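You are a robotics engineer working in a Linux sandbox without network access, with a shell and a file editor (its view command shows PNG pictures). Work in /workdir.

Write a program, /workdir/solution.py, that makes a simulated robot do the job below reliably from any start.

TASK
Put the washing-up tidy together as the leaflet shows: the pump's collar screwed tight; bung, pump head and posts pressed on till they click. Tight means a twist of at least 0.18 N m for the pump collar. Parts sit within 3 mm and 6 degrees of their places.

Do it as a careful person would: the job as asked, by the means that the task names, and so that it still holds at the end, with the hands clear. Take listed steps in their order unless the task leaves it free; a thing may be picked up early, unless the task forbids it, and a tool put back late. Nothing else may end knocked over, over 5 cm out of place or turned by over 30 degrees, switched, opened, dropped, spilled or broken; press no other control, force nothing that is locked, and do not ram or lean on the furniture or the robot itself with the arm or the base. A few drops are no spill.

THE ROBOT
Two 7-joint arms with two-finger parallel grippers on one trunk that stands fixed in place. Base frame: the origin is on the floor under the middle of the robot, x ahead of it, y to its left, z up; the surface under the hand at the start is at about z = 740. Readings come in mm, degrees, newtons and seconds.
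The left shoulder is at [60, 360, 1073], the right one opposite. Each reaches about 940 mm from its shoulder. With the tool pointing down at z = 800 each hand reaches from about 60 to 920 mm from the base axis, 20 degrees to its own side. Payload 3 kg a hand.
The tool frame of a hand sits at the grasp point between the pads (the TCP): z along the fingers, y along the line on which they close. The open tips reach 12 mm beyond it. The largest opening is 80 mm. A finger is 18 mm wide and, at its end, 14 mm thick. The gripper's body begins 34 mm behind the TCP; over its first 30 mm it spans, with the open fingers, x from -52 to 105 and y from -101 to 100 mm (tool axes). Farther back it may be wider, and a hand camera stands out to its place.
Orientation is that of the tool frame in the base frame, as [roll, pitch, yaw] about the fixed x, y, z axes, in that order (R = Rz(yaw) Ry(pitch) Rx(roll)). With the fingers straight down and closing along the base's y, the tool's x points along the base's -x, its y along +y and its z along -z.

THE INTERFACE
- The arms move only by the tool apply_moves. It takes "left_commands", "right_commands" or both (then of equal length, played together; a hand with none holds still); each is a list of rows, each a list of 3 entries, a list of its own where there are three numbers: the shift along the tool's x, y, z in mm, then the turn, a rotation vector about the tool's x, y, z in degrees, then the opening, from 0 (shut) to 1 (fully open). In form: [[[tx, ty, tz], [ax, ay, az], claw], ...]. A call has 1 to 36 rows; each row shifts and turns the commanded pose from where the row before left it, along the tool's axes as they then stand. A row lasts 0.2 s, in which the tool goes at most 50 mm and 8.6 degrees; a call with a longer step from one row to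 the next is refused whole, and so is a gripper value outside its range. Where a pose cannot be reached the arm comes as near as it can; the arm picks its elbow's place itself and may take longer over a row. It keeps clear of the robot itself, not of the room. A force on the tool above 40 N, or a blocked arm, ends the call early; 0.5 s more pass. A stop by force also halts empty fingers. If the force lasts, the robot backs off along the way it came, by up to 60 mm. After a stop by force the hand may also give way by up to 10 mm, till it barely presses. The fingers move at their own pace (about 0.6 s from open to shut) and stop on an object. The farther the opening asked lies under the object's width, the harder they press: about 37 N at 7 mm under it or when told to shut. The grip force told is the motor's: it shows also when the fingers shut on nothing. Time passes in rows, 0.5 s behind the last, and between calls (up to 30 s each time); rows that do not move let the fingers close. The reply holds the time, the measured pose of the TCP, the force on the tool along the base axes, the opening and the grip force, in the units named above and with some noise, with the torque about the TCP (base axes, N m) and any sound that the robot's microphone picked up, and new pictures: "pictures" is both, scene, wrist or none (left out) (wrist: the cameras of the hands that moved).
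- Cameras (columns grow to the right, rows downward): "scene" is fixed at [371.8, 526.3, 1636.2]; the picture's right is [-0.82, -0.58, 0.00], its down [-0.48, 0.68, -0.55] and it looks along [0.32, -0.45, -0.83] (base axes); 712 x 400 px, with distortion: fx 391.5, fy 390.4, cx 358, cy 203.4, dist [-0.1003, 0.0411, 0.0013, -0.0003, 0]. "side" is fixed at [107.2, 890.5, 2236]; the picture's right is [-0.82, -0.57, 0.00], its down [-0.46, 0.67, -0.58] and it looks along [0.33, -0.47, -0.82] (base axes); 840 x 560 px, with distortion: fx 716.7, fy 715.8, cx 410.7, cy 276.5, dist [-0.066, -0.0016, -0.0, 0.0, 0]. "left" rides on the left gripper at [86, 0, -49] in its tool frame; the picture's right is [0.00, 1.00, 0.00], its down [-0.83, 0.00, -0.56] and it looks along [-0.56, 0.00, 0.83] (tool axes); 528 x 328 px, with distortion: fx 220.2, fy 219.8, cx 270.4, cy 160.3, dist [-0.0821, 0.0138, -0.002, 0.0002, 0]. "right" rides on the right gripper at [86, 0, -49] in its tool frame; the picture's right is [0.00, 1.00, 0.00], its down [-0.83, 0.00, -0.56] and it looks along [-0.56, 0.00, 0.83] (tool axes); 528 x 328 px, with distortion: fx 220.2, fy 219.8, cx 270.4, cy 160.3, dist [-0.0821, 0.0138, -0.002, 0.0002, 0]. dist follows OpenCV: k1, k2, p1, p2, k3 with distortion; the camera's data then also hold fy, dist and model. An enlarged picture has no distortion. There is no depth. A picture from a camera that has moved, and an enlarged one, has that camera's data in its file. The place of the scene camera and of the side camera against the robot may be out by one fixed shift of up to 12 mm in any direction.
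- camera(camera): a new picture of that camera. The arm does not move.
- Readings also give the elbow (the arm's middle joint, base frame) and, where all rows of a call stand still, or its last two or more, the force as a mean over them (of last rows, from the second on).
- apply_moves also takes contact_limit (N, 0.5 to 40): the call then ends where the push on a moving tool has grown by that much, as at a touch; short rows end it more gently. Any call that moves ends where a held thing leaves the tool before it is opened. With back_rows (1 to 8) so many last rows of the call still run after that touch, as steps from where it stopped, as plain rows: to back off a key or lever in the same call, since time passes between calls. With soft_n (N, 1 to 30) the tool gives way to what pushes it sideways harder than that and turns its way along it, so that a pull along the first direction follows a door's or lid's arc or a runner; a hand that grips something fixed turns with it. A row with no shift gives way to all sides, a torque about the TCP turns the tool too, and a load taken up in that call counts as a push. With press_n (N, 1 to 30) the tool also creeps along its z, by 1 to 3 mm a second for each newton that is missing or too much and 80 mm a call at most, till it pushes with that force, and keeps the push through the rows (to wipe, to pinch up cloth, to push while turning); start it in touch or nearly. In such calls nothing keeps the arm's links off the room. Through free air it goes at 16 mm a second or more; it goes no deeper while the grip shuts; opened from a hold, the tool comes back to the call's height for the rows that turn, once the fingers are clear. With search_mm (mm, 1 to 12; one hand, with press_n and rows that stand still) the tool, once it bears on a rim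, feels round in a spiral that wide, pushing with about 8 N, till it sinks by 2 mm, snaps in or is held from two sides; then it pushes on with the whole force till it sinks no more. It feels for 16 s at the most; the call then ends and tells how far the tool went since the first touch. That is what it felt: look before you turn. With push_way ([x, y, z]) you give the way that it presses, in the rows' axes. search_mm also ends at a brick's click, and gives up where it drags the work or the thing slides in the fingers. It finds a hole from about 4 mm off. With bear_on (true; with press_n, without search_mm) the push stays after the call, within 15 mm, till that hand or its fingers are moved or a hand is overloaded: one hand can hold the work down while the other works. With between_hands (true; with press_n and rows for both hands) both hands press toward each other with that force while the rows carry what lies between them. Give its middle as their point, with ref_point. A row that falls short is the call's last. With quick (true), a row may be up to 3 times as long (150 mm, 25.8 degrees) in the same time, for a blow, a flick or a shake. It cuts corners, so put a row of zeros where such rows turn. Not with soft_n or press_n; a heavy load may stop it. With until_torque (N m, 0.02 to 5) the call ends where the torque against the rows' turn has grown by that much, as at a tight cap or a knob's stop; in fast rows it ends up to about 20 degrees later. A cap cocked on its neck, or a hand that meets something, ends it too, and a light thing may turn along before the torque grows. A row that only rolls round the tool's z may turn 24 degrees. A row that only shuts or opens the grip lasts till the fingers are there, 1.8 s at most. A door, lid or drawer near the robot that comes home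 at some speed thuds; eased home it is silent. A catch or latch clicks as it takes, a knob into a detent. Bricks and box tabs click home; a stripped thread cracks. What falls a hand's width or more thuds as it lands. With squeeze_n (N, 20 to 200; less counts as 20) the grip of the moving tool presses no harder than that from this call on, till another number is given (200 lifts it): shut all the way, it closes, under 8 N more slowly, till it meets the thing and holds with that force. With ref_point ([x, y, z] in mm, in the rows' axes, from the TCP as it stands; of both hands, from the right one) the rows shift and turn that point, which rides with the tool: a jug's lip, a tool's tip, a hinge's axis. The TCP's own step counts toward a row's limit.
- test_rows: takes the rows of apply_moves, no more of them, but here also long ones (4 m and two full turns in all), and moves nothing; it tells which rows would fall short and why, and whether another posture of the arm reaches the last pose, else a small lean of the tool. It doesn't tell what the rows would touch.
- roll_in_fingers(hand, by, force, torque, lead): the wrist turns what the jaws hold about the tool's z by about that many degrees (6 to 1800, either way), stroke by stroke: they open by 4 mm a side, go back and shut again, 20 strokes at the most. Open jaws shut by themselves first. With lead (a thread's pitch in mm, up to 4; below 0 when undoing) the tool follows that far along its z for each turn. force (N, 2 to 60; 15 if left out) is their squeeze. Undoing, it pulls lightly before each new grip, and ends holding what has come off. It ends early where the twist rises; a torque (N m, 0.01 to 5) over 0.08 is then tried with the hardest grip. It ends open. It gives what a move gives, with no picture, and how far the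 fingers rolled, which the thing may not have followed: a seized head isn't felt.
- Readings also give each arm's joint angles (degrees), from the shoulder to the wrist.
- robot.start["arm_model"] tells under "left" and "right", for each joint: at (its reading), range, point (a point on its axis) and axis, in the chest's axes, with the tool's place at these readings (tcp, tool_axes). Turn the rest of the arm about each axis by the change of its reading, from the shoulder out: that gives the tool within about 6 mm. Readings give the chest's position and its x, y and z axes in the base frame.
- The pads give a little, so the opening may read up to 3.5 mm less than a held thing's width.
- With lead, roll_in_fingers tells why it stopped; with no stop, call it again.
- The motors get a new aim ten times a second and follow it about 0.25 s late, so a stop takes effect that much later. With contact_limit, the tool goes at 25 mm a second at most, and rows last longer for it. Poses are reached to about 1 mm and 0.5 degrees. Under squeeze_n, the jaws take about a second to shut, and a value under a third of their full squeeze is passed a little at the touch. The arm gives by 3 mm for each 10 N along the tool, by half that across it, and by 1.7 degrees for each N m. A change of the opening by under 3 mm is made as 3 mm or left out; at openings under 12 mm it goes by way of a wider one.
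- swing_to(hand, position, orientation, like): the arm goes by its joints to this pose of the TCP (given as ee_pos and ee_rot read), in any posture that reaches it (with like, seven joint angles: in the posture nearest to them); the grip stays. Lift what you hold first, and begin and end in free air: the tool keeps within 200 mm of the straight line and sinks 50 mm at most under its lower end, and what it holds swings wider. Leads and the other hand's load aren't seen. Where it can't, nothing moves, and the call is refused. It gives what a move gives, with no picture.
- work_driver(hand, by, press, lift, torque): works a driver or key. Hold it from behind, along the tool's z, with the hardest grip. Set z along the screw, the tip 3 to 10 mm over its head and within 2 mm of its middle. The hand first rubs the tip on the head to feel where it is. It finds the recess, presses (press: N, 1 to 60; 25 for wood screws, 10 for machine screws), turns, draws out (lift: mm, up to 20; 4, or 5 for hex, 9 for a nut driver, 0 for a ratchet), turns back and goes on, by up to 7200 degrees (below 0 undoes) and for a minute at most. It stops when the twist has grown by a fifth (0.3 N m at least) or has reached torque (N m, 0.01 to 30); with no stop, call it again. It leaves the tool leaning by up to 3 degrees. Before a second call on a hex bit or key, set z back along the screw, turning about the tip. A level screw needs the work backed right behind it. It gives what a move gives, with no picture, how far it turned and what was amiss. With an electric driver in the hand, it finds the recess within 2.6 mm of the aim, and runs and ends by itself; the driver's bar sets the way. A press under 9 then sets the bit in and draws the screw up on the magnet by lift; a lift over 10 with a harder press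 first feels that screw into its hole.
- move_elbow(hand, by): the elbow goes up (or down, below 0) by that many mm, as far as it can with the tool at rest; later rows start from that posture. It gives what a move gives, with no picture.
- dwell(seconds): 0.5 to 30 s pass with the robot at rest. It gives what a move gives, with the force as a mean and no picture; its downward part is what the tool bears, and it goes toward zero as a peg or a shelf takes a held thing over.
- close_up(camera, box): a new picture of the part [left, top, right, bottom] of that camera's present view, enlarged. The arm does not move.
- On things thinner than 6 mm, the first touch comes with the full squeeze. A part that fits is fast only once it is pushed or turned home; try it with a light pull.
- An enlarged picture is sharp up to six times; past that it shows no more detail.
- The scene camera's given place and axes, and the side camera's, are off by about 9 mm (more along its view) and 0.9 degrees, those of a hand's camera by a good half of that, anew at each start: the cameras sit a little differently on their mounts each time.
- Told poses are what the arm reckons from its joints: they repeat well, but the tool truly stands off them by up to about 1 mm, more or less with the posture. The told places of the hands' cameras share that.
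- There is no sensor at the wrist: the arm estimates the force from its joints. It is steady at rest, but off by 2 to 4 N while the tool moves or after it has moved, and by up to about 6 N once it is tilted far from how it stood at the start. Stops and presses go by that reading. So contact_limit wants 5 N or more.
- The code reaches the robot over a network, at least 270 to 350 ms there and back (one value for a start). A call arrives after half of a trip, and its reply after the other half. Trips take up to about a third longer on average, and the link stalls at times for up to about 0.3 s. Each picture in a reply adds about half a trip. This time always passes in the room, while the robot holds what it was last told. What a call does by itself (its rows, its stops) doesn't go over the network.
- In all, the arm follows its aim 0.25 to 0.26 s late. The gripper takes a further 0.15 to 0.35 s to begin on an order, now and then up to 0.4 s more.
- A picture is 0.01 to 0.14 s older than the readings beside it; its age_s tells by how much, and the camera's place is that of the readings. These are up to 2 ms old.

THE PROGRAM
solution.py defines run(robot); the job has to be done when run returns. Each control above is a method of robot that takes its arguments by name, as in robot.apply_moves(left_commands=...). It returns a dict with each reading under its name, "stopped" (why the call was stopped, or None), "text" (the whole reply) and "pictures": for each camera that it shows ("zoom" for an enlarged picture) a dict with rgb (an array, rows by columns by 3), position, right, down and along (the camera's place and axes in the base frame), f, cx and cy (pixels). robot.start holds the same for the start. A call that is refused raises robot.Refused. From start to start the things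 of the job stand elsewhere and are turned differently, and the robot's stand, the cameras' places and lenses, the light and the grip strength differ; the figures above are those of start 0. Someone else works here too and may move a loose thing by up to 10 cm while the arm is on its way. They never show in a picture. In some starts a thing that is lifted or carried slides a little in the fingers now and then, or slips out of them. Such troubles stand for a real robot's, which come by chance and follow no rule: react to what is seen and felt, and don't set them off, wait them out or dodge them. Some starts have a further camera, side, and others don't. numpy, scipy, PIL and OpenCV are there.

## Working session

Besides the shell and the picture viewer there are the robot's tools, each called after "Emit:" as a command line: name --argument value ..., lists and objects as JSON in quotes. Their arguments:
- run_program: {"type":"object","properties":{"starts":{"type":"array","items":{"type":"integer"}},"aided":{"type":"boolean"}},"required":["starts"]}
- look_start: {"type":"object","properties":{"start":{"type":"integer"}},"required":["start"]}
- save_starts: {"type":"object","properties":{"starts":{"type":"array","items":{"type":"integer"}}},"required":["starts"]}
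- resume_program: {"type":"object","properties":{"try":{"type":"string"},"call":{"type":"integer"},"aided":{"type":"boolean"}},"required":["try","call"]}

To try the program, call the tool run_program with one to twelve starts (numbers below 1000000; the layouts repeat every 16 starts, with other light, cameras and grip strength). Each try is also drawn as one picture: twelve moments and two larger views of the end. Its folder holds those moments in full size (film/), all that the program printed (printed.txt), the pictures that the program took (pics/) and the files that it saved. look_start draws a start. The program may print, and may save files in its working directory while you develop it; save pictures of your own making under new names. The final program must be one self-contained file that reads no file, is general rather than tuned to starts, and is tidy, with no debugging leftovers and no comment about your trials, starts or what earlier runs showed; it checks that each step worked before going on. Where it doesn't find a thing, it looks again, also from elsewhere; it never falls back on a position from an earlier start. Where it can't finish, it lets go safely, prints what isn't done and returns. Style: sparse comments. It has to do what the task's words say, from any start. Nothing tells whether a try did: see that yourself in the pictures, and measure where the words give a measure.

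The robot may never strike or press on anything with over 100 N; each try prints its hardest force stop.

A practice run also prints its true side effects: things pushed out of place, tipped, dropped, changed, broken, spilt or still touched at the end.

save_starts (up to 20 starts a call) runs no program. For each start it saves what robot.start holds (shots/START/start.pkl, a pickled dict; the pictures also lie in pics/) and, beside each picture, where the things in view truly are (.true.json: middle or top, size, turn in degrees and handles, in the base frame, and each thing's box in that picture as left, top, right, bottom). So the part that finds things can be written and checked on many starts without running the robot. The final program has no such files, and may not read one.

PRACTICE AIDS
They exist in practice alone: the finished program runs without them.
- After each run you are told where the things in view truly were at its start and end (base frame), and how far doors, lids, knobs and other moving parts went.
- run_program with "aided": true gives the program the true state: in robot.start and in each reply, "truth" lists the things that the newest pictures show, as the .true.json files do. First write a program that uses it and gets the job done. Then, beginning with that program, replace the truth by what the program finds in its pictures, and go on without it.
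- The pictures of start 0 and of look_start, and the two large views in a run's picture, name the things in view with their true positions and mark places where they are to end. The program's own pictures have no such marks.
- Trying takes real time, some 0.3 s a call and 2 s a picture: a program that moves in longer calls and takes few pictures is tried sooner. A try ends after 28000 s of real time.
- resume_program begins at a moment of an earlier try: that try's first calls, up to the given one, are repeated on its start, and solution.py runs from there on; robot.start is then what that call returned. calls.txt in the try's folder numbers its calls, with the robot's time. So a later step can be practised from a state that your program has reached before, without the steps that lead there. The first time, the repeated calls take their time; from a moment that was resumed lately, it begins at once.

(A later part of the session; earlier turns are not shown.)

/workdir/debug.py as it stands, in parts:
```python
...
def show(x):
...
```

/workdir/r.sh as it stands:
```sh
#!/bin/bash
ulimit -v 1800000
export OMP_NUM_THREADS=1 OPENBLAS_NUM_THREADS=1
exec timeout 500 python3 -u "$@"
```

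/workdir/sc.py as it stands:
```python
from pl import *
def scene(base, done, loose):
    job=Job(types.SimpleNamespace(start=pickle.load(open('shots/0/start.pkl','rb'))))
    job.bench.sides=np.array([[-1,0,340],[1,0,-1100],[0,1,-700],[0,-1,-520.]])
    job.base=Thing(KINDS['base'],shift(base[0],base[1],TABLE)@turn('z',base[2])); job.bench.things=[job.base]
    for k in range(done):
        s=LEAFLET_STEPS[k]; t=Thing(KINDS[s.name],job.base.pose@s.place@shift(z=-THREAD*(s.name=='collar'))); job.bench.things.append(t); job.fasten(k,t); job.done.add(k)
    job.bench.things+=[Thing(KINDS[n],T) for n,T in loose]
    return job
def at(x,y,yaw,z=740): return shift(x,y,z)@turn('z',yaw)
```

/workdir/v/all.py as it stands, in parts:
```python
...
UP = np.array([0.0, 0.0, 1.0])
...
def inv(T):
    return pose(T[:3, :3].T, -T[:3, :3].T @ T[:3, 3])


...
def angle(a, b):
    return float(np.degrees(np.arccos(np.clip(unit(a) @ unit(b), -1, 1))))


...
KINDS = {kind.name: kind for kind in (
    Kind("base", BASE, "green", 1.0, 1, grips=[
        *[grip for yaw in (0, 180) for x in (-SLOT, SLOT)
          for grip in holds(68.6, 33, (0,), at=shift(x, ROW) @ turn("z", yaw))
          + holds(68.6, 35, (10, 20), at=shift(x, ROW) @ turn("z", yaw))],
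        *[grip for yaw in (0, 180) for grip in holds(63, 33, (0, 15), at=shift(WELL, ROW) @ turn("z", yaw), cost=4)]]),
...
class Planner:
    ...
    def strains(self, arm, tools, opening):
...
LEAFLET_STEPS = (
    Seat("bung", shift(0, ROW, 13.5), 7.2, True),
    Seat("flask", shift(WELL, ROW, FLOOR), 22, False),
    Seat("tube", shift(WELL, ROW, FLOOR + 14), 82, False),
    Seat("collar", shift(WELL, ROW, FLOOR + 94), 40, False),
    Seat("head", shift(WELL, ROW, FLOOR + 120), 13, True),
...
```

View /workdir/v/a.png

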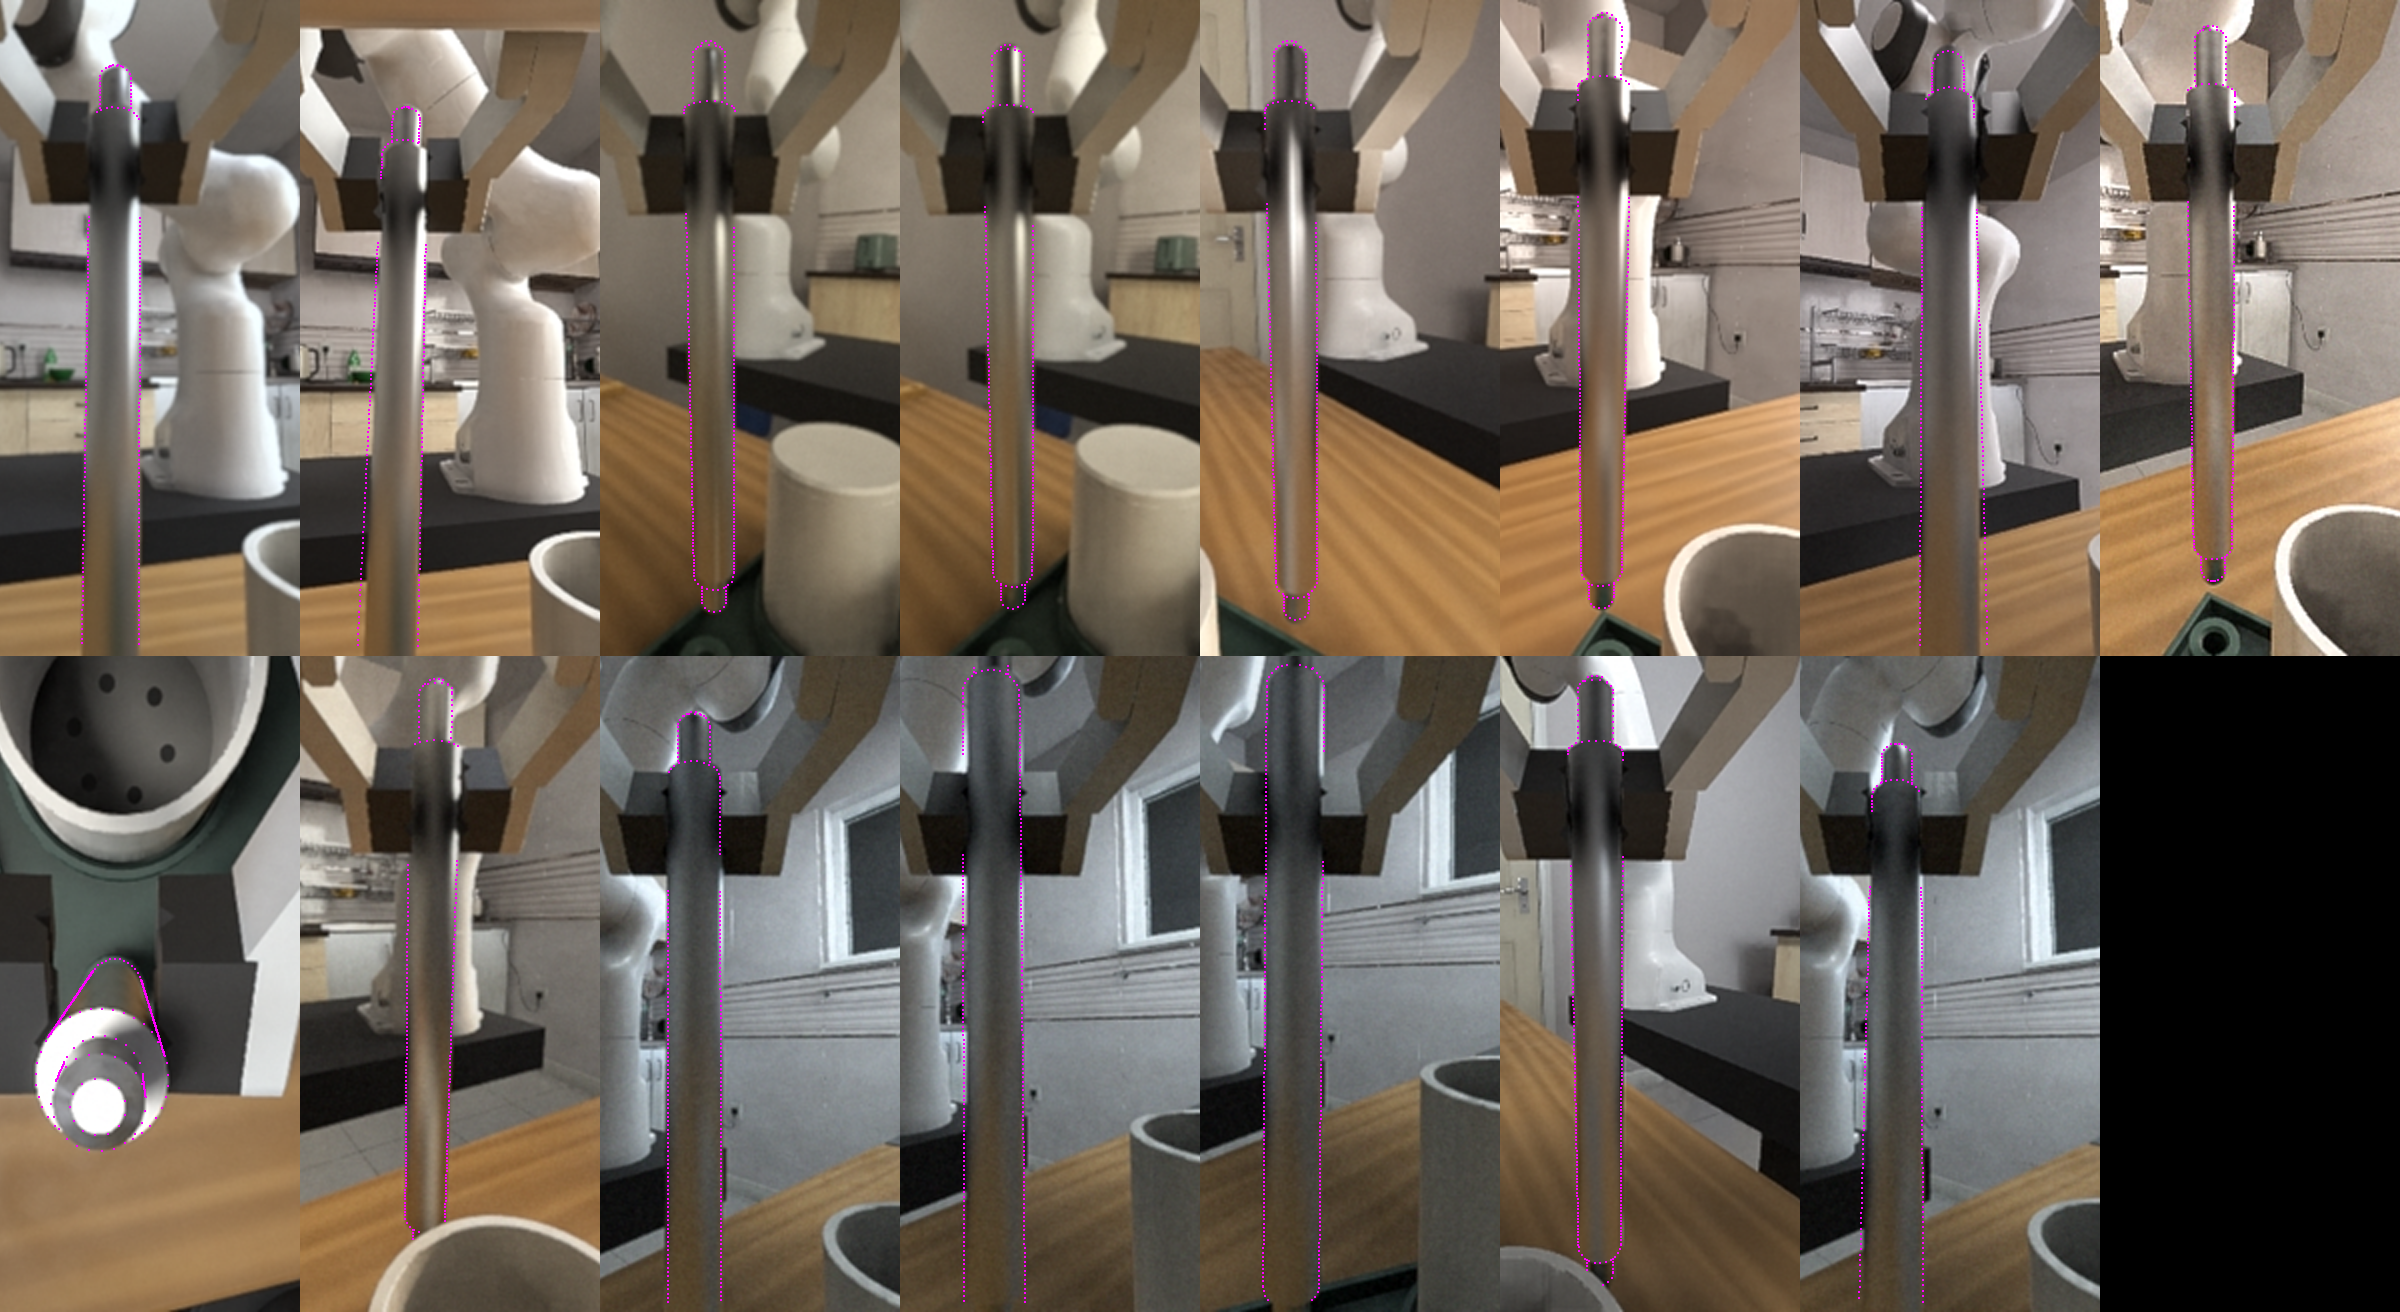

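```bash
cd /workdir; ls runs/054_start223/pics | head -8; cat runs/054_start223/pics/$(ls runs/054_start223/pics | grep zoom.json | head -1); grep close_up runs/054_start223/calls.txt | awk '$2<230' | tr '\n' ';' | sed 's/ s close_up//g'; cat > t10.py <<'EOF'
from sc import *
G=[g for g in KINDS['divider'].grips if g[1]>20 and abs(angle(g[0][:3,2],-UP)-39)<1]
for g in G: print(show(g[0]),g[0][:3,0],g[0][:3,2])
job=scene((549,100,180),6,[])
for x,y in itertools.product((490,550,610,670),(-120,0,160)):
    row=[]
    for yaw in range(0,360,15):
        job.base.pose=at(x,y,yaw); worst=0
        for k in (5,6):
            goal=job.goal(LEAFLET_STEPS[k])
            tools=np.array([goal@tw@g[0] for g in G for tw in KINDS['divider'].twins])
            tools=tools[(tools[:,2,0]<0)&((inv(goal)@tools)[:,0,2]<0)]
            worst=max(worst,min(job.planner.strains(a,tools,76).min() for a in job.arms))
        row.append('  .' if worst==np.inf else '%3d'%worst)
    print(x,'%4d'%y,''.join(row),len(tools))
print('        ',''.join('%3d'%(y//10) for y in range(0,360,15)))
EOF
./r.sh t10.py
```

```text
000_left.json
000_left.png
000_right.json
000_right.png
000_scene.json
000_scene.png
000_side.json
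000_side.png
{"position": [464.3, 99.9, 1179.1], "right": [-0.0022, 1.0, 0.0024], "down": [0.9646, 0.0015, 0.2636], "along": [0.2636, 0.0029, -0.9646], "f": 362.6, "cx": 504.6, "cy": 297.6, "age_s": 0.027}5 6.2;6 6.7;7 7.2;8 7.7;11 11.2;12 11.8;13 12.3;14 12.8;17 16.1;18 16.5;19 17.0;20 17.5;23 21.8;24 22.3;25 22.8;26 23.3;29 26.8;30 27.3;31 27.8;32 28.3;35 31.5;36 32.1;37 32.6;38 33.0;41 46.3;44 50.8;47 55.2;52 64.0;55 68.5;58 72.4;63 111.9;75 131.5;80 140.8;83 143.7;86 146.7;89 151.3;92 154.3;95 158.9;98 161.9;103 171.8;106 174.7;109 178.6;112 181.8;115 186.3;118 189.5;123 207.3;135 229.2;<10.5 0.0 56.0 t39.0 y180.0> [-0.78  0.    0.63] [-0.63  0.   -0.78]
<-10.5 0.0 56.0 t39.0 y180.0> [-0.78  0.   -0.63] [ 0.63  0.   -0.78]
490 -120   5  4  4  4  4  6  9  .  .  .  .  .  .  .  .  .  .  .  9  5  4  4  4  4 1
490    0   4  4  3  3  4  5  9  .  .  .  .  .  .  .  .  .  .  .  .  6  4  3  3  4 1
490  160   5  4  4  4  4  5  7  .  .  .  .  .  .  .  .  .  .  .  .  7  5  4  4  5 1
550 -120   5  6  5  4  4  5  6 20  .  .  .  .  .  .  .  .  .  .  6  4  3  3  4  4 1
550    0   5  4  3  3  3  4  6  .  .  .  .  .  .  .  .  .  .  .  7  4  3  3  3  4 1
550  160   5  4  4  4  3  4  5  9  .  .  .  .  .  . 19 16 20 21  7  6  5  4  5  6 1
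610 -120   6 10 11  6  4  4  5  7 18 14 15 19  .  .  .  .  .  8  5  3  3  3  4  4 1
610    0   . 12  5  3  3  3  5  8  .  .  .  .  .  .  .  .  .  .  5  4  3  3  3  8 1
610  160   6  4  4  3  3  3  4  6  .  .  . 11 11 13 17 14 20  8  6  5  4  6  8  8 1
670 -120   .  .  .  .  9  5  4  4  8 15 12 14 10 10  .  .  .  6  4  3  3  3  6  . 1
670    0   .  .  .  8  3  3  4  5 21 16  .  . 19 16  .  . 21  6  4  3  3  4 13  . 1
670  160   .  .  8  3  3  3  3  5  9  . 16 11 10  8 11 20  8  6  5  6  9  .  .  . 1
           0  1  3  4  6  7  9 10 12 13 15 16 18 19 21 22 24 25 27 28 30 31 33 34
```

```bash
cd /workdir && cat src/f_plan.py
```

```text
# ---------------------------------------------------------------- planning

STANDOFF = 70
Move = collections.namedtuple("Move", "cost arm width take put")


def clearance(shape, T, cloud, far=30.0):
    near = cloud[((cloud - apply(T, shape.middle)) ** 2).sum(1) < (shape.reach + far) ** 2]
    near = apply(inv(T), near)
    near = near[((near > shape.corners.min(0) - far) & (near < shape.corners.max(0) + far)).all(1)]
    return min(far, shape.distance(near).min()) if len(near) else far


def lowest(shape, T):
    return (T[..., 2, :3] @ shape.corners.T).min(-1) + T[..., 2, 3]


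def opening_for(width):
    return min(80, round(width + 14))


class Planner:
    def __init__(self, bench, arms):
        self.bench, self.arms, self.banned, self.known = bench, arms, [], {}

    def route(self, arm, goal):
        """Coordinates that lead up, over and down, no higher than need be."""
        a, b = arm.coordinates(), arm.coordinates(goal)
        cloud = self.bench.cloud(arm.load)

        def clear(c):
            T = arm.placed(c)
            bodies = arm.bodies(T, max(arm.opening, arm.width))
            bodies += [(arm.load.kind.shape, T @ arm.held)] if arm.load else []
            floor = self.bench.ground(c[:3])
            return all(lowest(*body) > floor + 15 and clearance(*body, cloud) > 17 for body in bodies)

        way = np.linspace(a, b, 2 + int(np.linalg.norm((b - a) * [1, 1, 0.5, 3, 3, 2]) / 22))
        for c in way:
            while not clear(c):
                c[2] += 10
                if c[2] > 1350:
                    raise Trouble("there is no clear way for the hand")
        # The route is a string drawn taut over these heights.
        heights = maximum_filter1d(way[:, 2] - np.linspace(a[2], b[2], len(way)), 3) + np.linspace(a[2], b[2], len(way))
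        route, k = [a, np.r_[a[:2], heights[0], a[3:]]], 0
        while k < len(way) - 1:
            slopes = (heights[k + 1:] - heights[k]) / np.arange(1, len(way) - k)
            k += 1 + np.flatnonzero(slopes > slopes.max() - 0.3)[-1]
            route.append(np.r_[way[k, :2], heights[k], way[k, 3:]])
        return route + [b]

    def crowding(self, arm, T, opening, cloud):
        """A cost for how near the hand comes to things at a grip and on its ways in and out."""
        ways = [T @ shift(z=-d) for d in (0, 10, 25, 45, STANDOFF)]
        ways += [shift(z=d) @ P for P, rises in ((T, (15, 45, 90)), (ways[-1], (40, 100))) for d in rises]
        least, limits = np.full(3, 30.0), np.array([0.8, 3.5, 8]) * (0.6 if arm.load else 1)
        for P in ways:
            least = np.minimum(least, [clearance(*body, cloud) for body in arm.bodies(P, opening)])
            if (least < limits).any():
                return np.inf
        return (np.maximum(([5, 18, 28] - least) / [2.5, 6, 8], 0) ** 2).sum()

    def strains(self, arm, tools, opening):
        strains = np.full(tools.shape[:-2], np.inf)
        above = (tools[..., 2, 2] < -0.4) & (lowest(PALM, tools) > self.bench.level + 3.5)
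        if above.any():
            T = tools[above]
            clear = lowest(fingers(opening), T) > self.bench.ground(T[:, :3, 3]) + 0.9
            strains[above] = np.where(clear & (arm.posture(T)[0][:, 2] > self.bench.level + 95), arm.strain(T), np.inf)
        for banned, T in self.banned:
            if banned is arm:
                strains[np.abs(tools - T)[..., :3, :].max(-2) @ [1, 1, 1, 0.004] < 0.15] = np.inf
        return strains

    def best(self, arm, tools, opening, cloud, limit=np.inf):
        """The cheapest of some tool poses and its cost, if that is under the limit."""
        strains, found = self.strains(arm, tools, opening), None
        known = self.known.setdefault((arm, arm.load, opening, cloud.sum()), {})
        for k in np.argsort(strains):
            if strains[k] >= limit:
                break
            key = tools[k].round(2).tobytes()
            if key not in known:
                known[key] = self.crowding(arm, tools[k], opening, cloud)
            cost = strains[k] + known[key]
            if cost < limit:
                limit, found = cost, tools[k]
        return (limit, found) if found is not None else (np.inf, None)

    def handiest(self, tools, opening, cloud):
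        """The cost, the pose and the arm for the cheapest of some tool poses."""
        return min(((*self.best(arm, tools, opening, cloud), arm) for arm in self.arms), key=lambda one: one[0])

    def move(self, thing, start, goals, limit=np.inf):
        """The cheapest way to take a thing at the start pose and put it at one of the goals, or None."""
        kind, options, found = thing.kind, [], None
        rest = self.bench.cloud(thing)
        cloud = np.vstack([rest, apply(start, kind.shape.skin(4))])
        for arm, (grip, width, cost) in itertools.product(self.arms, kind.grips):
            takes, opening = start @ kind.twins @ grip, opening_for(width)
            first = cost + self.strains(arm, takes, opening).min()
            if first < limit:
                puts = (np.array(goals)[:, None] @ kind.twins @ grip).reshape(-1, 4, 4)
                options.append((first, self.strains(arm, puts, opening).min(), cost, arm, width, takes, puts))
        for first, second, cost, arm, width, takes, puts in sorted(options, key=lambda option: option[0] + option[1]):
            if first + second >= limit:
                break
            more, take = self.best(arm, takes, opening_for(width), cloud, limit - second - cost)
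            if take is not None and clearance(fingers(round(width)), take, rest) > 0:
                most, put = self.best(arm, puts, opening_for(width), rest, limit - more - cost)
                if put is not None:
                    limit = cost + more + most
                    found = Move(limit, arm, width, take, put @ inv(take) @ start)
        return found

    def room(self, but, above=0):
        """A function for the distance from table points to the nearest thing that stands higher than above."""
        cloud = self.bench.cloud(but)
        points = np.vstack([cloud[cloud[:, 2] > TABLE + above, :2], [[0, 0]]])
        tree = cKDTree(np.unique(np.round(points / 5), axis=0) * 5)
        return lambda places: np.minimum(tree.query(places[..., :2], distance_upper_bound=200)[0], 200)

    def spots(self, thing, count=4):
        """Free places on the table, well apart, the roomiest first."""
        grid = np.mgrid[450:780:15, -330:400:15].reshape(2, -1).T.astype(float)
        room, tall = np.minimum(self.room(thing)(grid), self.bench.margin(grid)), self.room(thing, 40)(grid)
        cost = (np.maximum([(thing.kind.shape.reach + 80 - room) / 20, (170 - tall) / 40], 0) ** 2).sum(0)
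        cost += (((grid - [560, 0]) / [120, 300]) ** 2).sum(1) + 100 * (room < thing.kind.shape.reach + 10)
        found = []
        for place in grid[np.argsort(cost)[:np.count_nonzero(cost < 100)]]:
            if len(found) < count and all(np.linalg.norm(place - other) > 130 for other in found):
                found.append(place)
        return found

    def laid(self, thing, rests=None):
        """Poses in which a thing could be set down on the table."""
        return [shift(*spot, TABLE) @ turn("z", yaw) @ rest for spot in self.spots(thing)
                for rest in (thing.kind.laid if rests is None else rests)
                for yaw in range(0, 360 if abs(rest[2, 2]) < 0.99 else max(30, 360 // thing.kind.fold), 30)]

    def promise(self, thing, poses, ends, cloud):
        """For each pose, a bound on the cost of moving the thing between there and one of the ends."""
        kind, bounds = thing.kind, np.full(len(poses), np.inf)
        for arm, (grip, width, cost) in itertools.product(self.arms, kind.grips):
            tools, opening = kind.twins @ grip, opening_for(width)
            at_ends = (np.array(ends)[:, None] @ tools).reshape(-1, 4, 4)
            if self.strains(arm, at_ends, opening).min() < np.inf:
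                costs = cost + self.strains(arm, np.array(poses)[:, None] @ tools, opening).min(1)
                gain = np.subtract(bounds, costs, where=costs < np.inf, out=np.zeros(len(poses))).max()
                bounds = np.minimum(bounds, costs + self.best(arm, at_ends, opening, cloud, gain)[0])
        return bounds

    def fitting(self, thing, goals):
        """The next move toward a goal, and whether it ends there; otherwise it sets the thing down to be taken anew."""
        direct, kind, rest = self.move(thing, thing.pose, goals), thing.kind, self.bench.cloud(thing)
        poses = self.laid(thing)
        poses += [T for T in self.laid(thing, kind.tipped) if T[2, 2] > thing.pose[2, 2] + 0.3]
        if (direct and direct.cost < 16) or not poses:
            return direct, True
        limit, found = direct.cost - 4 if direct else np.inf, None
        firsts = self.promise(thing, poses, [thing.pose], np.vstack([rest, apply(thing.pose, kind.shape.skin(4))]))
        for _ in range(3):
            seconds = self.promise(thing, poses, goals, rest)
            for tried, k in enumerate(np.argsort(firsts / 2 + seconds)[:60]):
                if firsts[k] / 2 + seconds[k] >= limit or (found and tried > 8):
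                    break
                second = self.move(thing, poses[k], goals, limit)
                first = second and self.move(thing, thing.pose, [poses[k]], 2 * (limit - second.cost))
                if first:
                    limit, found = first.cost / 2 + second.cost, first
            goals = [T for T, cost in zip(poses, seconds) if cost < np.inf]
            if found or direct or not goals or firsts.min() == np.inf:
                break
        return (found, False) if found else (direct, True)

    def shove(self, thing):
        """The arm, the tool pose and the shift with which shut fingers push or drag a thing into the most room."""
        skin, rest = apply(thing.pose, thing.kind.shape.skin(4)), self.bench.cloud(thing)
        floor, some = self.bench.ground(thing.middle), skin[::1 + len(skin) // 150]
        rest = rest[(rest[:, 2] > floor + 1.5) & (np.linalg.norm(rest - thing.middle, axis=1) < 500)]
        low, tall = self.room(thing, floor + 1.5 - TABLE), self.room(thing, 35)
        top = skin[np.linalg.norm((skin - thing.middle)[:, :2], axis=1) < 12, 2].max(initial=floor + 3)
        hands = np.array([turn("z", yaw) @ turn("y", pitch) @ DOWN
                          for yaw in range(0, 360, 30) for pitch in (0, 22, -22, 44, -44)])
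        hands[:, 2, 3] = -lowest(fingers(0), hands)

        def worth(way):
            gaps = [low(some + f * way).min() for f in np.linspace(0, 1, 11)]
            end = thing.middle + way
            if min(gaps) < min(gaps[0] - 1.5, 12) or self.bench.margin(end) < 90:
                return -np.inf
            return min(gaps[-1], 35) + min(tall(end), 170) / 3 - np.linalg.norm(end[:2] - [560, 0]) / 12

        ways = [turn("z", yaw)[:3, 0] * length for yaw in range(0, 360, 20) for length in (30, 70, 110)]
        for way in sorted((way for way in ways if worth(way) > -np.inf), key=worth, reverse=True)[:16]:
            along, across = (skin - thing.middle) @ unit(way), (skin - thing.middle) @ np.cross(UP, unit(way))
            behind = thing.middle + (along[abs(across) < 17].min() - 21) * unit(way)
            tips = floor + np.maximum(1.6, np.array([0.55, 1]) * (skin[abs(across) < 8, 2].max() - 5 - floor))
            swept = np.vstack([skin] + [rest - f * way for f in np.linspace(0, 1.1, 9)])
            for place, z, drag in ((behind, tips[0], False), (behind, tips[1], False), (thing.middle, top + 3, True)):
                _, T, arm = self.handiest(shift(*place[:2], z) @ turn("z", heading(way)) @ hands, 0, swept)
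                if T is not None and arm.strain(shift(*way) @ T) < np.inf:
                    return arm, T, way if drag else way + 8 * unit(way), drag
        return None

    def base_places(self, base):
        """Poses of the base from which both hands can work at ease, the best first, with their costs."""
        poses = np.array([base.pose] + [shift(x, y, TABLE) @ turn("z", yaw) for x in range(490, 680, 20)
                                        for y in range(-120, 170, 20) for yaw in range(0, 360, 15)])

        def spots(*points):
            return (poses[:, None] @ np.array([[*p, 0, 1] for p in points])[..., None])[..., :3, 0]

        outline = spots(*itertools.product(np.linspace(-132, 132, 9), (-60, 0, 60)))
        room = np.minimum(self.room(base)(outline), self.bench.margin(outline)).min(1)
        low, tall = (self.room(base, z)(spots((WELL, ROW), (0, ROW), (RING, ROW))).min(1) for z in (10, 45))
        excess = [(75 - room) / 22, (160 - low) / 15, (190 - tall) / 35, (430 - outline[..., 0].min(1)) / 25]
        for arm, points in zip(self.arms, ([(WELL, ROW), (0, ROW)], [BOSS, (-BOSS[0], BOSS[1]), (RING, ROW)])):
            excess += list((np.linalg.norm((spots(*points) - arm.shoulder)[..., :2], axis=-1).T - 620) / 55)
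        costs = (np.maximum(excess, 0) ** 2).sum(0) + 1000 * (room < 14)
        # A slanted hand cannot work from the cup's end when that end faces the robot.
        costs[1:] += 1.5 + (poses[1:, 0, 0] < -0.6)
        return [(costs[k], poses[k], k == 0) for k in np.argsort(costs)]

    def viewpoints(self, arm, target, distance, slant, yaws=range(0, 360, 20)):
        """Tool poses from which the camera looks at a target, at a slant from straight down."""
        return np.array([shift(*target) @ turn("z", yaw) @ turn("y", -slant) @ DOWN @ shift(z=-distance) @ ACROSS
                         @ inv(MOUNT) for yaw in yaws])
```

```bash
cd /workdir && cat src/g_job.py | head -420
```

```text
# ---------------------------------------------------------------- the job

# A part's pose on the base, how far above it the part meets a rim, and whether it clicks.
Seat = collections.namedtuple("Seat", "name place entry clicks")
LEAFLET_STEPS = (
    Seat("bung", shift(0, ROW, 13.5), 7.2, True),
    Seat("flask", shift(WELL, ROW, FLOOR), 22, False),
    Seat("tube", shift(WELL, ROW, FLOOR + 14), 82, False),
    Seat("collar", shift(WELL, ROW, FLOOR + 94), 40, False),
    Seat("head", shift(WELL, ROW, FLOOR + 120), 13, True),
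    Seat("divider", shift(-SLOT, ROW, FLOOR), 24, False),
    Seat("divider", shift(SLOT, ROW, FLOOR), 24, False),
    Seat("cup", shift(RING, ROW, FLOOR), 11, False),
    Seat("post", shift(-BOSS[0], BOSS[1], 14.5), 12, True),
    Seat("post", shift(*BOSS, 14.5), 12, True),
    Seat("bar", shift(0, BOSS[1], 163), 14.5, False))
HOSTS = {"tube": ("flask", 96), "collar": ("flask", 96), "head": ("tube", 120)}
THREAD, TWIST, LEAN = 9.0, 0.3, 10.0
TABLE_AREA = (250, -640), (1080, 740)
# Seen within this angle of its axis, a divider's top hides its foot, and with that its lean.
END_ON = 16
# Where a part feels for its seat; the jaws centre it along y, so it is more often off along x.
POKES = sorted(itertools.product((0, 1.1, -1.1, 2.2, -2.2, 3.3, -3.3), (0, 1, -1, 2, -2)),
               key=lambda poke: np.hypot(poke[0], 1.7 * poke[1]))[:19]


def widened(points, margin):
    return np.vstack([points + margin * np.array(d) for d in itertools.product((-1, 1), (-1, 1), (0,))])


def around(shape, T, margin):
    return widened(apply(T, shape.corners), margin)


class Job:
    def __init__(self, robot):
        self.robot, self.bench = robot, Bench()
        self.arms = [Arm(robot, "left"), Arm(robot, "right")]
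        self.planner = Planner(self.bench, self.arms)
        self.base, self.fitted, self.done, self.examined = None, {}, set(), None
        self.lost, self.sweeps, self.stalls, self.turns = [], 0, 0, 0

    # ------------------------------------------------------------ getting about

    def travel(self, arm, T, *beyond):
        if not self.go(arm, T, *beyond):
            raise Trouble(f"the {arm.name} arm cannot get to {np.round(T[:3, 3])}")

    def go(self, arm, T, *beyond):
        """Takes the tool to a pose, if it can get there and on to some others; returns whether it could."""
        for other in self.arms:
            if other is not arm or (arm.wound and not arm.load):
                self.park(other)
        arrived, further = False, [arm.coordinates(P) for P in beyond]
        try:
            for afresh in (False, True):
                if afresh:
                    self.park(arm, afresh)
                route = self.planner.route(arm, T)
                if arm.able(route + further):
                    arm.follow(route)
                    arrived = not (further and arm.wound) or arm.able([arm.coordinates(), *further])
                if arrived:
                    break
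        finally:
            if not (arrived or arm.dropped):
                self.planner.banned += [(arm, P) for P in (T, *beyond)]
        return arrived

    def park(self, arm, afresh=False):
        """Takes an arm up to its own side, and if need be brings its joints back to their middles.

        The upper arm leans forward there, as it does at work: passing through the upright can wind the shoulder."""
        T = shift(690, 480 * arm.side, 1100) @ DOWN
        if afresh or arm.wound or arm.side * arm.aim[1, 3] < 380 or arm.aim[2, 3] < 1060 or arm.aim[0, 3] > 740:
            route = self.planner.route(arm, T)
            if arm.able(route):
                arm.follow(route)
            else:
                arm.line(shift(z=1080 - arm.aim[2, 3]) @ arm.aim)
            if afresh or arm.wound or gap(arm.at, T)[0] > 10:
                with contextlib.suppress(self.robot.Refused):
                    arm.unwind(T)

    def watch(self, target, distance, slant, yaws=range(0, 360, 20), arms=None):
        """Brings a free hand's camera to look at a point; returns that arm."""
        cloud, found = self.bench.cloud(), []
        for arm, extra in itertools.product(arms or [arm for arm in self.arms if not arm.load], (0, 15)):
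            tools = self.planner.viewpoints(arm, target, distance + 4 * extra, slant + extra, yaws)
            cost, T = self.planner.best(arm, tools, 80, cloud)
            found += [(cost + extra / 3, arm, T)] if T is not None else []
        if not found:
            raise Trouble(f"no camera can look at {np.round(target)}")
        _, arm, T = min(found, key=lambda one: one[0])
        arm.opening = 80
        self.travel(arm, T)
        return arm

    # ------------------------------------------------------------ finding things

    def sweep(self):
        """Pictures of the whole table, from three places with each hand, and from others each time."""
        views, aside = [], (0, 45, -45)[self.sweeps % 3]
        self.sweeps += 1
        for arm in self.arms:
            arm.opening, own = 0 if arm.load else 80, []
            for x, y, pitch in ((530, 100, 19), (680, 270, 20), (530, 400, 19)):
                self.travel(arm, shift(x - abs(aside), (y + aside) * arm.side, 1105) @ turn("y", pitch) @ DOWN)
                load = [(arm.load.kind.shape, arm.at @ arm.held)] if arm.load else []
                own += [arm.close_up([u, v, u + 284, v + 176], load) for u in (0, 244) for v in (0, 152)]
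            if arm.lens.wood is None:
                learn_wood(own)
            views += own
        return views

    def calibrate(self, guess, distances, doubt):
        """Looks at the base from several sides with each hand, to learn how the cameras sit."""
        views = []
        for arm, yaw, distance in itertools.product(self.arms, (-70, 0, 70), distances):
            yaws = heading(guess[:3, 3] - arm.shoulder) + yaw + np.array([-10, 0, 10])
            with contextlib.suppress(Trouble):
                self.watch(guess[:3, 3], distance, 25, yaws, [arm])
                views.append(arm.look(around(BASE, guess, 15)))
        return calibrate(views, guess, doubt * np.array([1, 1, 0.7, 0.09, 0.09, 0.2]), 1 + len(distances))

    def recalibrate(self):
        """Near and far views at the place of work tell a camera's shift from its turn."""
        self.free_hands()
        found = self.calibrate(self.base.pose, [175, 300], 5)
        if found is None:
            self.lost.append(self.base)
            raise Trouble("the cameras do not agree on the base")
        self.base.pose = found

    def survey(self):
        """Finds everything that is neither fitted nor held."""
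        views = self.sweep()
        if self.base is None:
            guess = self.bench.search(Scan(views, *TABLE_AREA), KINDS["base"], [0])[1]
            found = None if guess is None else self.calibrate(guess, [320], 14)
            if found is None:
                raise Trouble("the base was not found")
            self.base = Thing(KINDS["base"], found)
        scan = Scan(views, *TABLE_AREA)
        self.bench.sides, self.lost = scan.table(), []
        self.bench.things = [self.base, *self.fitted.values()]
        guess = scan.leaflet()
        T, edges, _ = self.bench.refit(showing(views, LEAFLET, guess), KINDS["leaflet"], guess, 20)
        self.bench.things.append(Thing(KINDS["leaflet"], T if edges > 0.5 else guess))
        self.bench.things += [arm.load for arm in self.arms if arm.load and arm.load is not self.base]
        if self.sweeps > 1:
            self.relocate(self.base, scan)
        for kind in TRAYS:
            self.discover(scan, kind)
        scan = Scan(views, *TABLE_AREA, self.bench.clutter())
        for kind in PARTS:
            for _ in range(len(self.bench.named(kind.name)), sum(seat.name == kind.name for seat in LEAFLET_STEPS)):
                self.discover(scan, kind)

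    def discover(self, scan, kind):
        """Adds a thing of this kind to the bench if it is seen; one that has fallen over has to fit clearly better."""
        usual = 2 if kind.name == "bung" else 1
        worth, T = self.bench.search(scan, kind, range(usual))
        if worth < 0.9:
            rival, other = self.bench.search(scan, kind, range(usual, len(kind.rests)))
            T = other if rival > worth + 0.08 else T
        if T is not None:
            self.bench.things.append(Thing(kind, T))

    def relocate(self, thing, scan):
        worth, T = self.bench.search(scan, thing.kind, range(len(thing.kind.rests)), thing)
        thing.confirmed = T is not None and np.linalg.norm(apply(T, thing.kind.shape.middle) - thing.middle) < 3
        if T is not None:
            thing.pose = T
        return T is not None

    def seek(self, thing, closely=False):
        """Looks for a thing near where it last was, and failing that over the whole table."""
        if thing not in self.bench.things:
            return
        centre, views = np.r_[thing.middle[:2], TABLE], []
        reach, self.examined = (50 if closely else 135) + thing.kind.shape.reach, thing.kind.name if closely else None
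        self.bench.things.remove(thing)
        try:
            arms = None
            for yaws in (range(-70, -10, 10), range(20, 80, 10)):
                with contextlib.suppress(Trouble):
                    arms = [self.watch(centre, 2 * reach + 50, 20, yaws, arms)]
                    views.append(arms[0].look(widened(centre, 0.8 * reach)))
            found = views and self.relocate(thing, Scan(views, centre[:2] - reach, centre[:2] + reach,
                                                        self.bench.clutter()))
        finally:
            self.bench.things.append(thing)
        if not found:
            self.survey()

    def sight(self, view, thing, reach, aside=()):
        """Corrects a thing's place from a picture; returns whether it is there, as that or the last search shows."""
        for settle in (0, 14, 26) if thing.base is None and thing is not self.base else (0,):
            T, edges, colour = self.bench.refit([view, *aside], thing.kind, thing.pose, reach, thing, settle)
            if edges + min(colour, 0.15) > 0.65:
                thing.pose, thing.confirmed = T, False
                return True
        return (thing.base or thing).confirmed

    # ------------------------------------------------------------ taking and putting

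    def pick(self, thing, move):
        arm, planned, aside = move.arm, thing.pose, []
        if thing.kind.shape is DIVIDER and move.width < 20:
            # From this hold the camera sees a divider edge-on, which does not show its place along its width.
            with contextlib.suppress(Trouble):
                self.watch(thing.middle, 170, 40, heading(planned[:, 0]) + np.r_[-20:21:20, 160:201:20], [arm])
                aside.append(arm.look(around(DIVIDER, planned, 12)))
        arm.opening = opening_for(move.width)
        self.travel(arm, move.take @ shift(z=-STANDOFF), move.take)
        if not self.sight(arm.look(around(thing.kind.shape, planned, 12)), thing, 7, aside):
            self.seek(thing)
            raise Trouble(f"the {thing.kind.name} was not where it had been seen")
        take = thing.kind.nearest(thing.pose, planned) @ inv(planned) @ move.take
        distance, degrees = gap(take, move.take)
        crowded = distance > 2 and self.planner.crowding(arm, take, arm.opening, self.bench.cloud()) == np.inf
        if crowded or degrees > 10:
            raise Trouble(f"the {thing.kind.name} has to be taken another way")
        arm.line(take @ shift(z=-STANDOFF))
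        if not arm.feel((STANDOFF - 28) * take[:3, 2], 9):
            arm.trim(take @ shift(z=-28))
            arm.feel(28 * take[:3, 2], 9)
        if (take - arm.at)[:3, 3] @ take[:3, 2] < 3:
            arm.grip(0)
        if not thing.kind.thinnest - 4 < arm.width < move.width + 4.5 or arm.opening:
            arm.grip(opening_for(move.width))
            arm.line(take @ shift(z=-STANDOFF))
            self.planner.banned.append((arm, move.take))
            self.seek(thing)
            raise Trouble(f"the hand missed the {thing.kind.name}")
        arm.load, arm.held = thing, shift(y=-(inv(arm.at) @ take)[1, 3]) @ inv(arm.at) @ thing.pose
        if thing.kind.shape in (FLASK, CUP, TUBE, POST):
            # The jaws turn a long thing square to themselves.
            arm.held = pose(aligning(arm.held[:3, 2], unit(arm.held[:3, 2] * [1, 0, 1])), 0) @ arm.held
        arm.offers, thing.confirmed = 0, False
        thing.fallen |= abs(thing.pose[2, 2]) < 0.7
        arm.line(shift(z=22) @ arm.aim, 7)

    def bring(self, arm, goals, rise):
        """Carries the load over the easiest of some goals; returns that goal."""
        thing, width = arm.load, opening_for(arm.width)
        tools = (np.array(goals)[:, None] @ thing.kind.twins @ inv(arm.held)).reshape(-1, 4, 4)
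        tools[:, 2, 3] += np.clip(self.bench.ground(tools[:, :3, 3]) + 1 - lowest(fingers(width), tools), 1, 9)
        for _ in range(4):
            T = self.planner.best(arm, tools, width, self.bench.cloud(thing))[1]
            if T is not None and self.go(arm, shift(z=rise - 1) @ T, T):
                return shift(z=-1) @ T @ arm.held
        raise Trouble(f"the {thing.kind.name} cannot be put down as it is held")

    def inspect(self, arm, points=np.zeros((0, 3)), trust=0.04):
        """A picture of the load and some points; corrects how the load sits, a large slide only if it fits better."""
        shape = arm.load.kind.shape
        view = arm.look(np.vstack([around(shape, arm.at @ arm.held, 10), points]))
        others, before = self.bench.solids(arm.load), arm.at @ arm.held
        best, best_share = before, 0.45
        for k, doubt in enumerate(([1.2, 0.6, 1.2, 0.5, 0.6, 1], [3, 1, 4, 1, 5, 2], [9, 2, 14, 2, 20, 3])):
            T = fit([view], shape, before, doubt, others, arm.at)
            if shape is DIVIDER and view.faces(shape, T, END_ON):
                T = fit([view], shape, before, [*doubt[:3], 0.5, 0.5, doubt[5]], others, arm.at)
            T = swivel(view, shape, T, others) if shape is HEAD else T
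            share = view.match(shape, T, others)[0]
            if share > best_share + k * trust:
                best, best_share = T, share
        arm.held = inv(arm.at) @ (arm.load.kind.nearest(best, before) if arm.load.kind.fold == ROUND else best)
        arm.load.pose = arm.at @ arm.held
        return view

    def release(self, arm):
        if arm.load:
            arm.load.pose, arm.load = arm.at @ arm.held, None
        arm.grip(opening_for(arm.width))
        arm.line(arm.aim @ shift(z=-STANDOFF), 20)

    def set_down(self, arm, goals):
        thing = arm.load
        goal = self.bring(arm, goals, 32)
        self.inspect(arm)
        T = shift(z=12) @ thing.kind.nearest(goal, thing.pose) @ inv(arm.held)
        if lowest(fingers(round(arm.width)), T) > TABLE + 10:
            arm.line(T)
        arm.feel([0, 0, TABLE - 6 - lowest(thing.kind.shape, arm.aim @ arm.held)], 6.5, 2)
        self.release(arm)
        thing.pose = shift(z=TABLE - lowest(thing.kind.shape, thing.pose)) @ thing.pose
        if not self.sight(arm.look(around(thing.kind.shape, thing.pose, 20)), thing, 14):
            self.seek(thing)

    def free_hands(self):
        """Sets down what a hand still holds, as it is held if no steady pose can be had."""
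        for arm in self.arms:
            try:
                if arm.load:
                    self.set_down(arm, self.planner.laid(arm.load))
            except Trouble:
                if not arm.load:
                    raise
                T = pose((arm.at @ arm.held)[:3, :3], [0, 0, 0])
                T = shift(z=TABLE - lowest(arm.load.kind.shape, T)) @ T
                self.set_down(arm, [shift(*spot) @ turn("z", yaw) @ T for spot in self.planner.spots(arm.load)
                                    for yaw in range(0, 360, 45)])

    def centre_base(self):
        """Moves the base to where both hands can work on it, unless it stands there."""
        self.free_hands()
        for _, T, stays in self.planner.base_places(self.base)[:60]:
            move = None if stays else self.planner.move(self.base, self.base.pose, [T], 25)
            if move:
                self.pick(self.base, move)
                self.set_down(move.arm, [T])
            if move or stays:
                return

    # ------------------------------------------------------------ fitting a part

    def goal(self, seat):
        T = self.base.pose @ seat.place
        if seat.name in HOSTS:
            host, height = HOSTS[seat.name]
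            T[:2, 3] = apply(self.bench.named(host)[0].pose, [0, 0, height])[:2]
        return T

    def goals(self, seat, slanted):
        """The poses in which a part may go in, for an upright or a slanted hold."""
        goal = self.goal(seat)
        if seat.name == "bung" and slanted:
            # The hand's camera keeps the bung from standing quite upright, so it goes in leaning.
            return [goal @ turn("z", yaw) @ turn("y", LEAN) for yaw in range(0, 360, 15)]
        if seat.name == "head" == self.examined and slanted:
            # A head that cannot be put on straight is turned on its stem afterwards.
            return [goal @ turn("z", yaw) for yaw in range(-50, 51, 25)]
        return [goal]

    def align(self, arm, seat, lean, again):
        """Looks at the load and its seat, and brings the one right over the other."""
        mouth = shift(z=seat.entry) @ self.goal(seat)
        near = apply(mouth, list(itertools.product((-45, 45), (-45, 45), (-20, 0))))
        view = self.inspect(arm, near, 0.015 if again else 0.04)
        if again and view.match(arm.load.kind.shape, arm.load.pose, self.bench.solids(arm.load))[0] < 0.3:
            arm.offers = 3
            raise Trouble(f"the {seat.name} does not sit in the fingers as it should")
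        host = self.bench.named(HOSTS[seat.name][0])[0] if seat.name in HOSTS else self.base
        if not self.sight(view, host, 7 if host is self.base else 5):
            self.lost.append(self.base)
            raise Trouble(f"the {host.kind.name} is not where it was")
        T = shift(z=seat.entry + 3) @ arm.load.kind.nearest(self.goal(seat) @ lean, arm.load.pose) @ inv(arm.held)
        arm.line(shift(z=max(0, arm.aim[2, 3] - T[2, 3])) @ T, 10)
        arm.feel([0, 0, T[2, 3] - arm.aim[2, 3] - 0.01], 8)
        return T

    def insert(self, arm, seat):
        """Lowers or presses the load into its seat, feeling round for the way in; returns whether it is upright."""
        def left():
            return (arm.at @ arm.held)[2, 3] - self.goal(seat)[2, 3]

        goal = self.bring(arm, self.goals(seat, arm.held[2, 2] > -0.78), seat.entry + 24)
        lean = pose((inv(self.goal(seat)) @ goal)[:3, :3], 0)
        for k, poke in enumerate([(0, 0), *POKES]):
            T = self.align(arm, seat, lean, k > 0) if k in (0, 1, 6) else T
            over = shift(*apply(turn("z", heading(T[:, 1]) - 90), [*poke, 0])) @ T
            if any(poke):
                arm.line(over, 10)
            arm.trim(over)
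            # A divider whose corner bears on a guide turns in the fingers under a firm push.
            if not (seat.name == "divider" and arm.feel([0, 0, -9], 7, 1.2)):
                arm.feel([0, 0, -left() - 4], 11, 4 if seat.entry > 20 else 2)
            clicked = seat.clicks and left() < 9 and self.press(arm, left() + 3, 28)
            if clicked or (k and left() < 4 if seat.clicks else left() < min(4, 2.5 + k / 4)):
                return lean[2, 2] > 0.999
            arm.line(shift(z=seat.entry + 3 - left()) @ arm.aim, 10)
        self.lost.append(self.base)
        raise Trouble(f"the {seat.name} does not go into its place")

    def press(self, arm, travel, force):
        """Pushes straight down with a force; returns whether there was a click since the last time it was heard."""
        if not arm.feel([0, 0, -travel - 0.3 * force], force, 1.2):
            arm.line(shift(z=arm.at[2, 3] - arm.aim[2, 3]) @ arm.aim)
        return "snap" in arm.heard

    def handiest(self, tools, opening, thing):
        """The arm and the one of some tool poses with which a thing is best reached."""
        _, T, arm = self.planner.handiest(tools, opening, self.bench.cloud(thing))
        if T is None:
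            raise Trouble(f"no hand can reach the {thing.kind.name}")
        return arm, T.copy()

    def poke_home(self, thing):
        """Presses a part home with the shut fingertips; returns whether it clicked."""
        top = shift(*apply(thing.pose, [0, 0, thing.kind.shape.corners[:, 2].max()]) + (12.3 + 8) * UP)
        arm, T = self.handiest(top @ np.array([turn("z", yaw) for yaw in range(0, 360, 15)]) @ DOWN, 0, thing)
        arm.opening, arm.heard = 0, ""
        self.travel(arm, shift(z=12) @ T, T)
        arm.feel([0, 0, -24], 7)
        clicked = self.press(arm, 8, 33)
        arm.line(shift(z=STANDOFF) @ T)
        arm.grip(60)
        return clicked

    def height(self, index):
        """How far above its final place a picture shows a part: infinite beside its seat, None if it is not seen."""
        seat, thing = LEAFLET_STEPS[index], self.fitted[index]
        shape, others = thing.kind.shape, self.bench.solids(thing)
        goal = shift(z=-THREAD * (seat.name == "collar")) @ thing.kind.nearest(self.goal(seat), thing.pose)
        start = shift(z=np.clip(thing.pose[2, 3] - goal[2, 3], 0, 12)) @ goal
        top = apply(start, [0, 0, shape.corners[:, 2].max()])
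        arm = min(self.arms, key=lambda arm: np.linalg.norm(arm.at[:3, 3] - top))
        for yaws in (None, range(0, 180, 20), range(180, 360, 20)):
            if yaws:
                arm = self.watch(top, 170, 35, yaws)
            elif np.linalg.norm(arm.at[:3, 3] - top) > 130:
                continue
            view = arm.look(around(shape, start, 15))
            if shape is DIVIDER and view.faces(shape, start, END_ON + 6):
                continue
```

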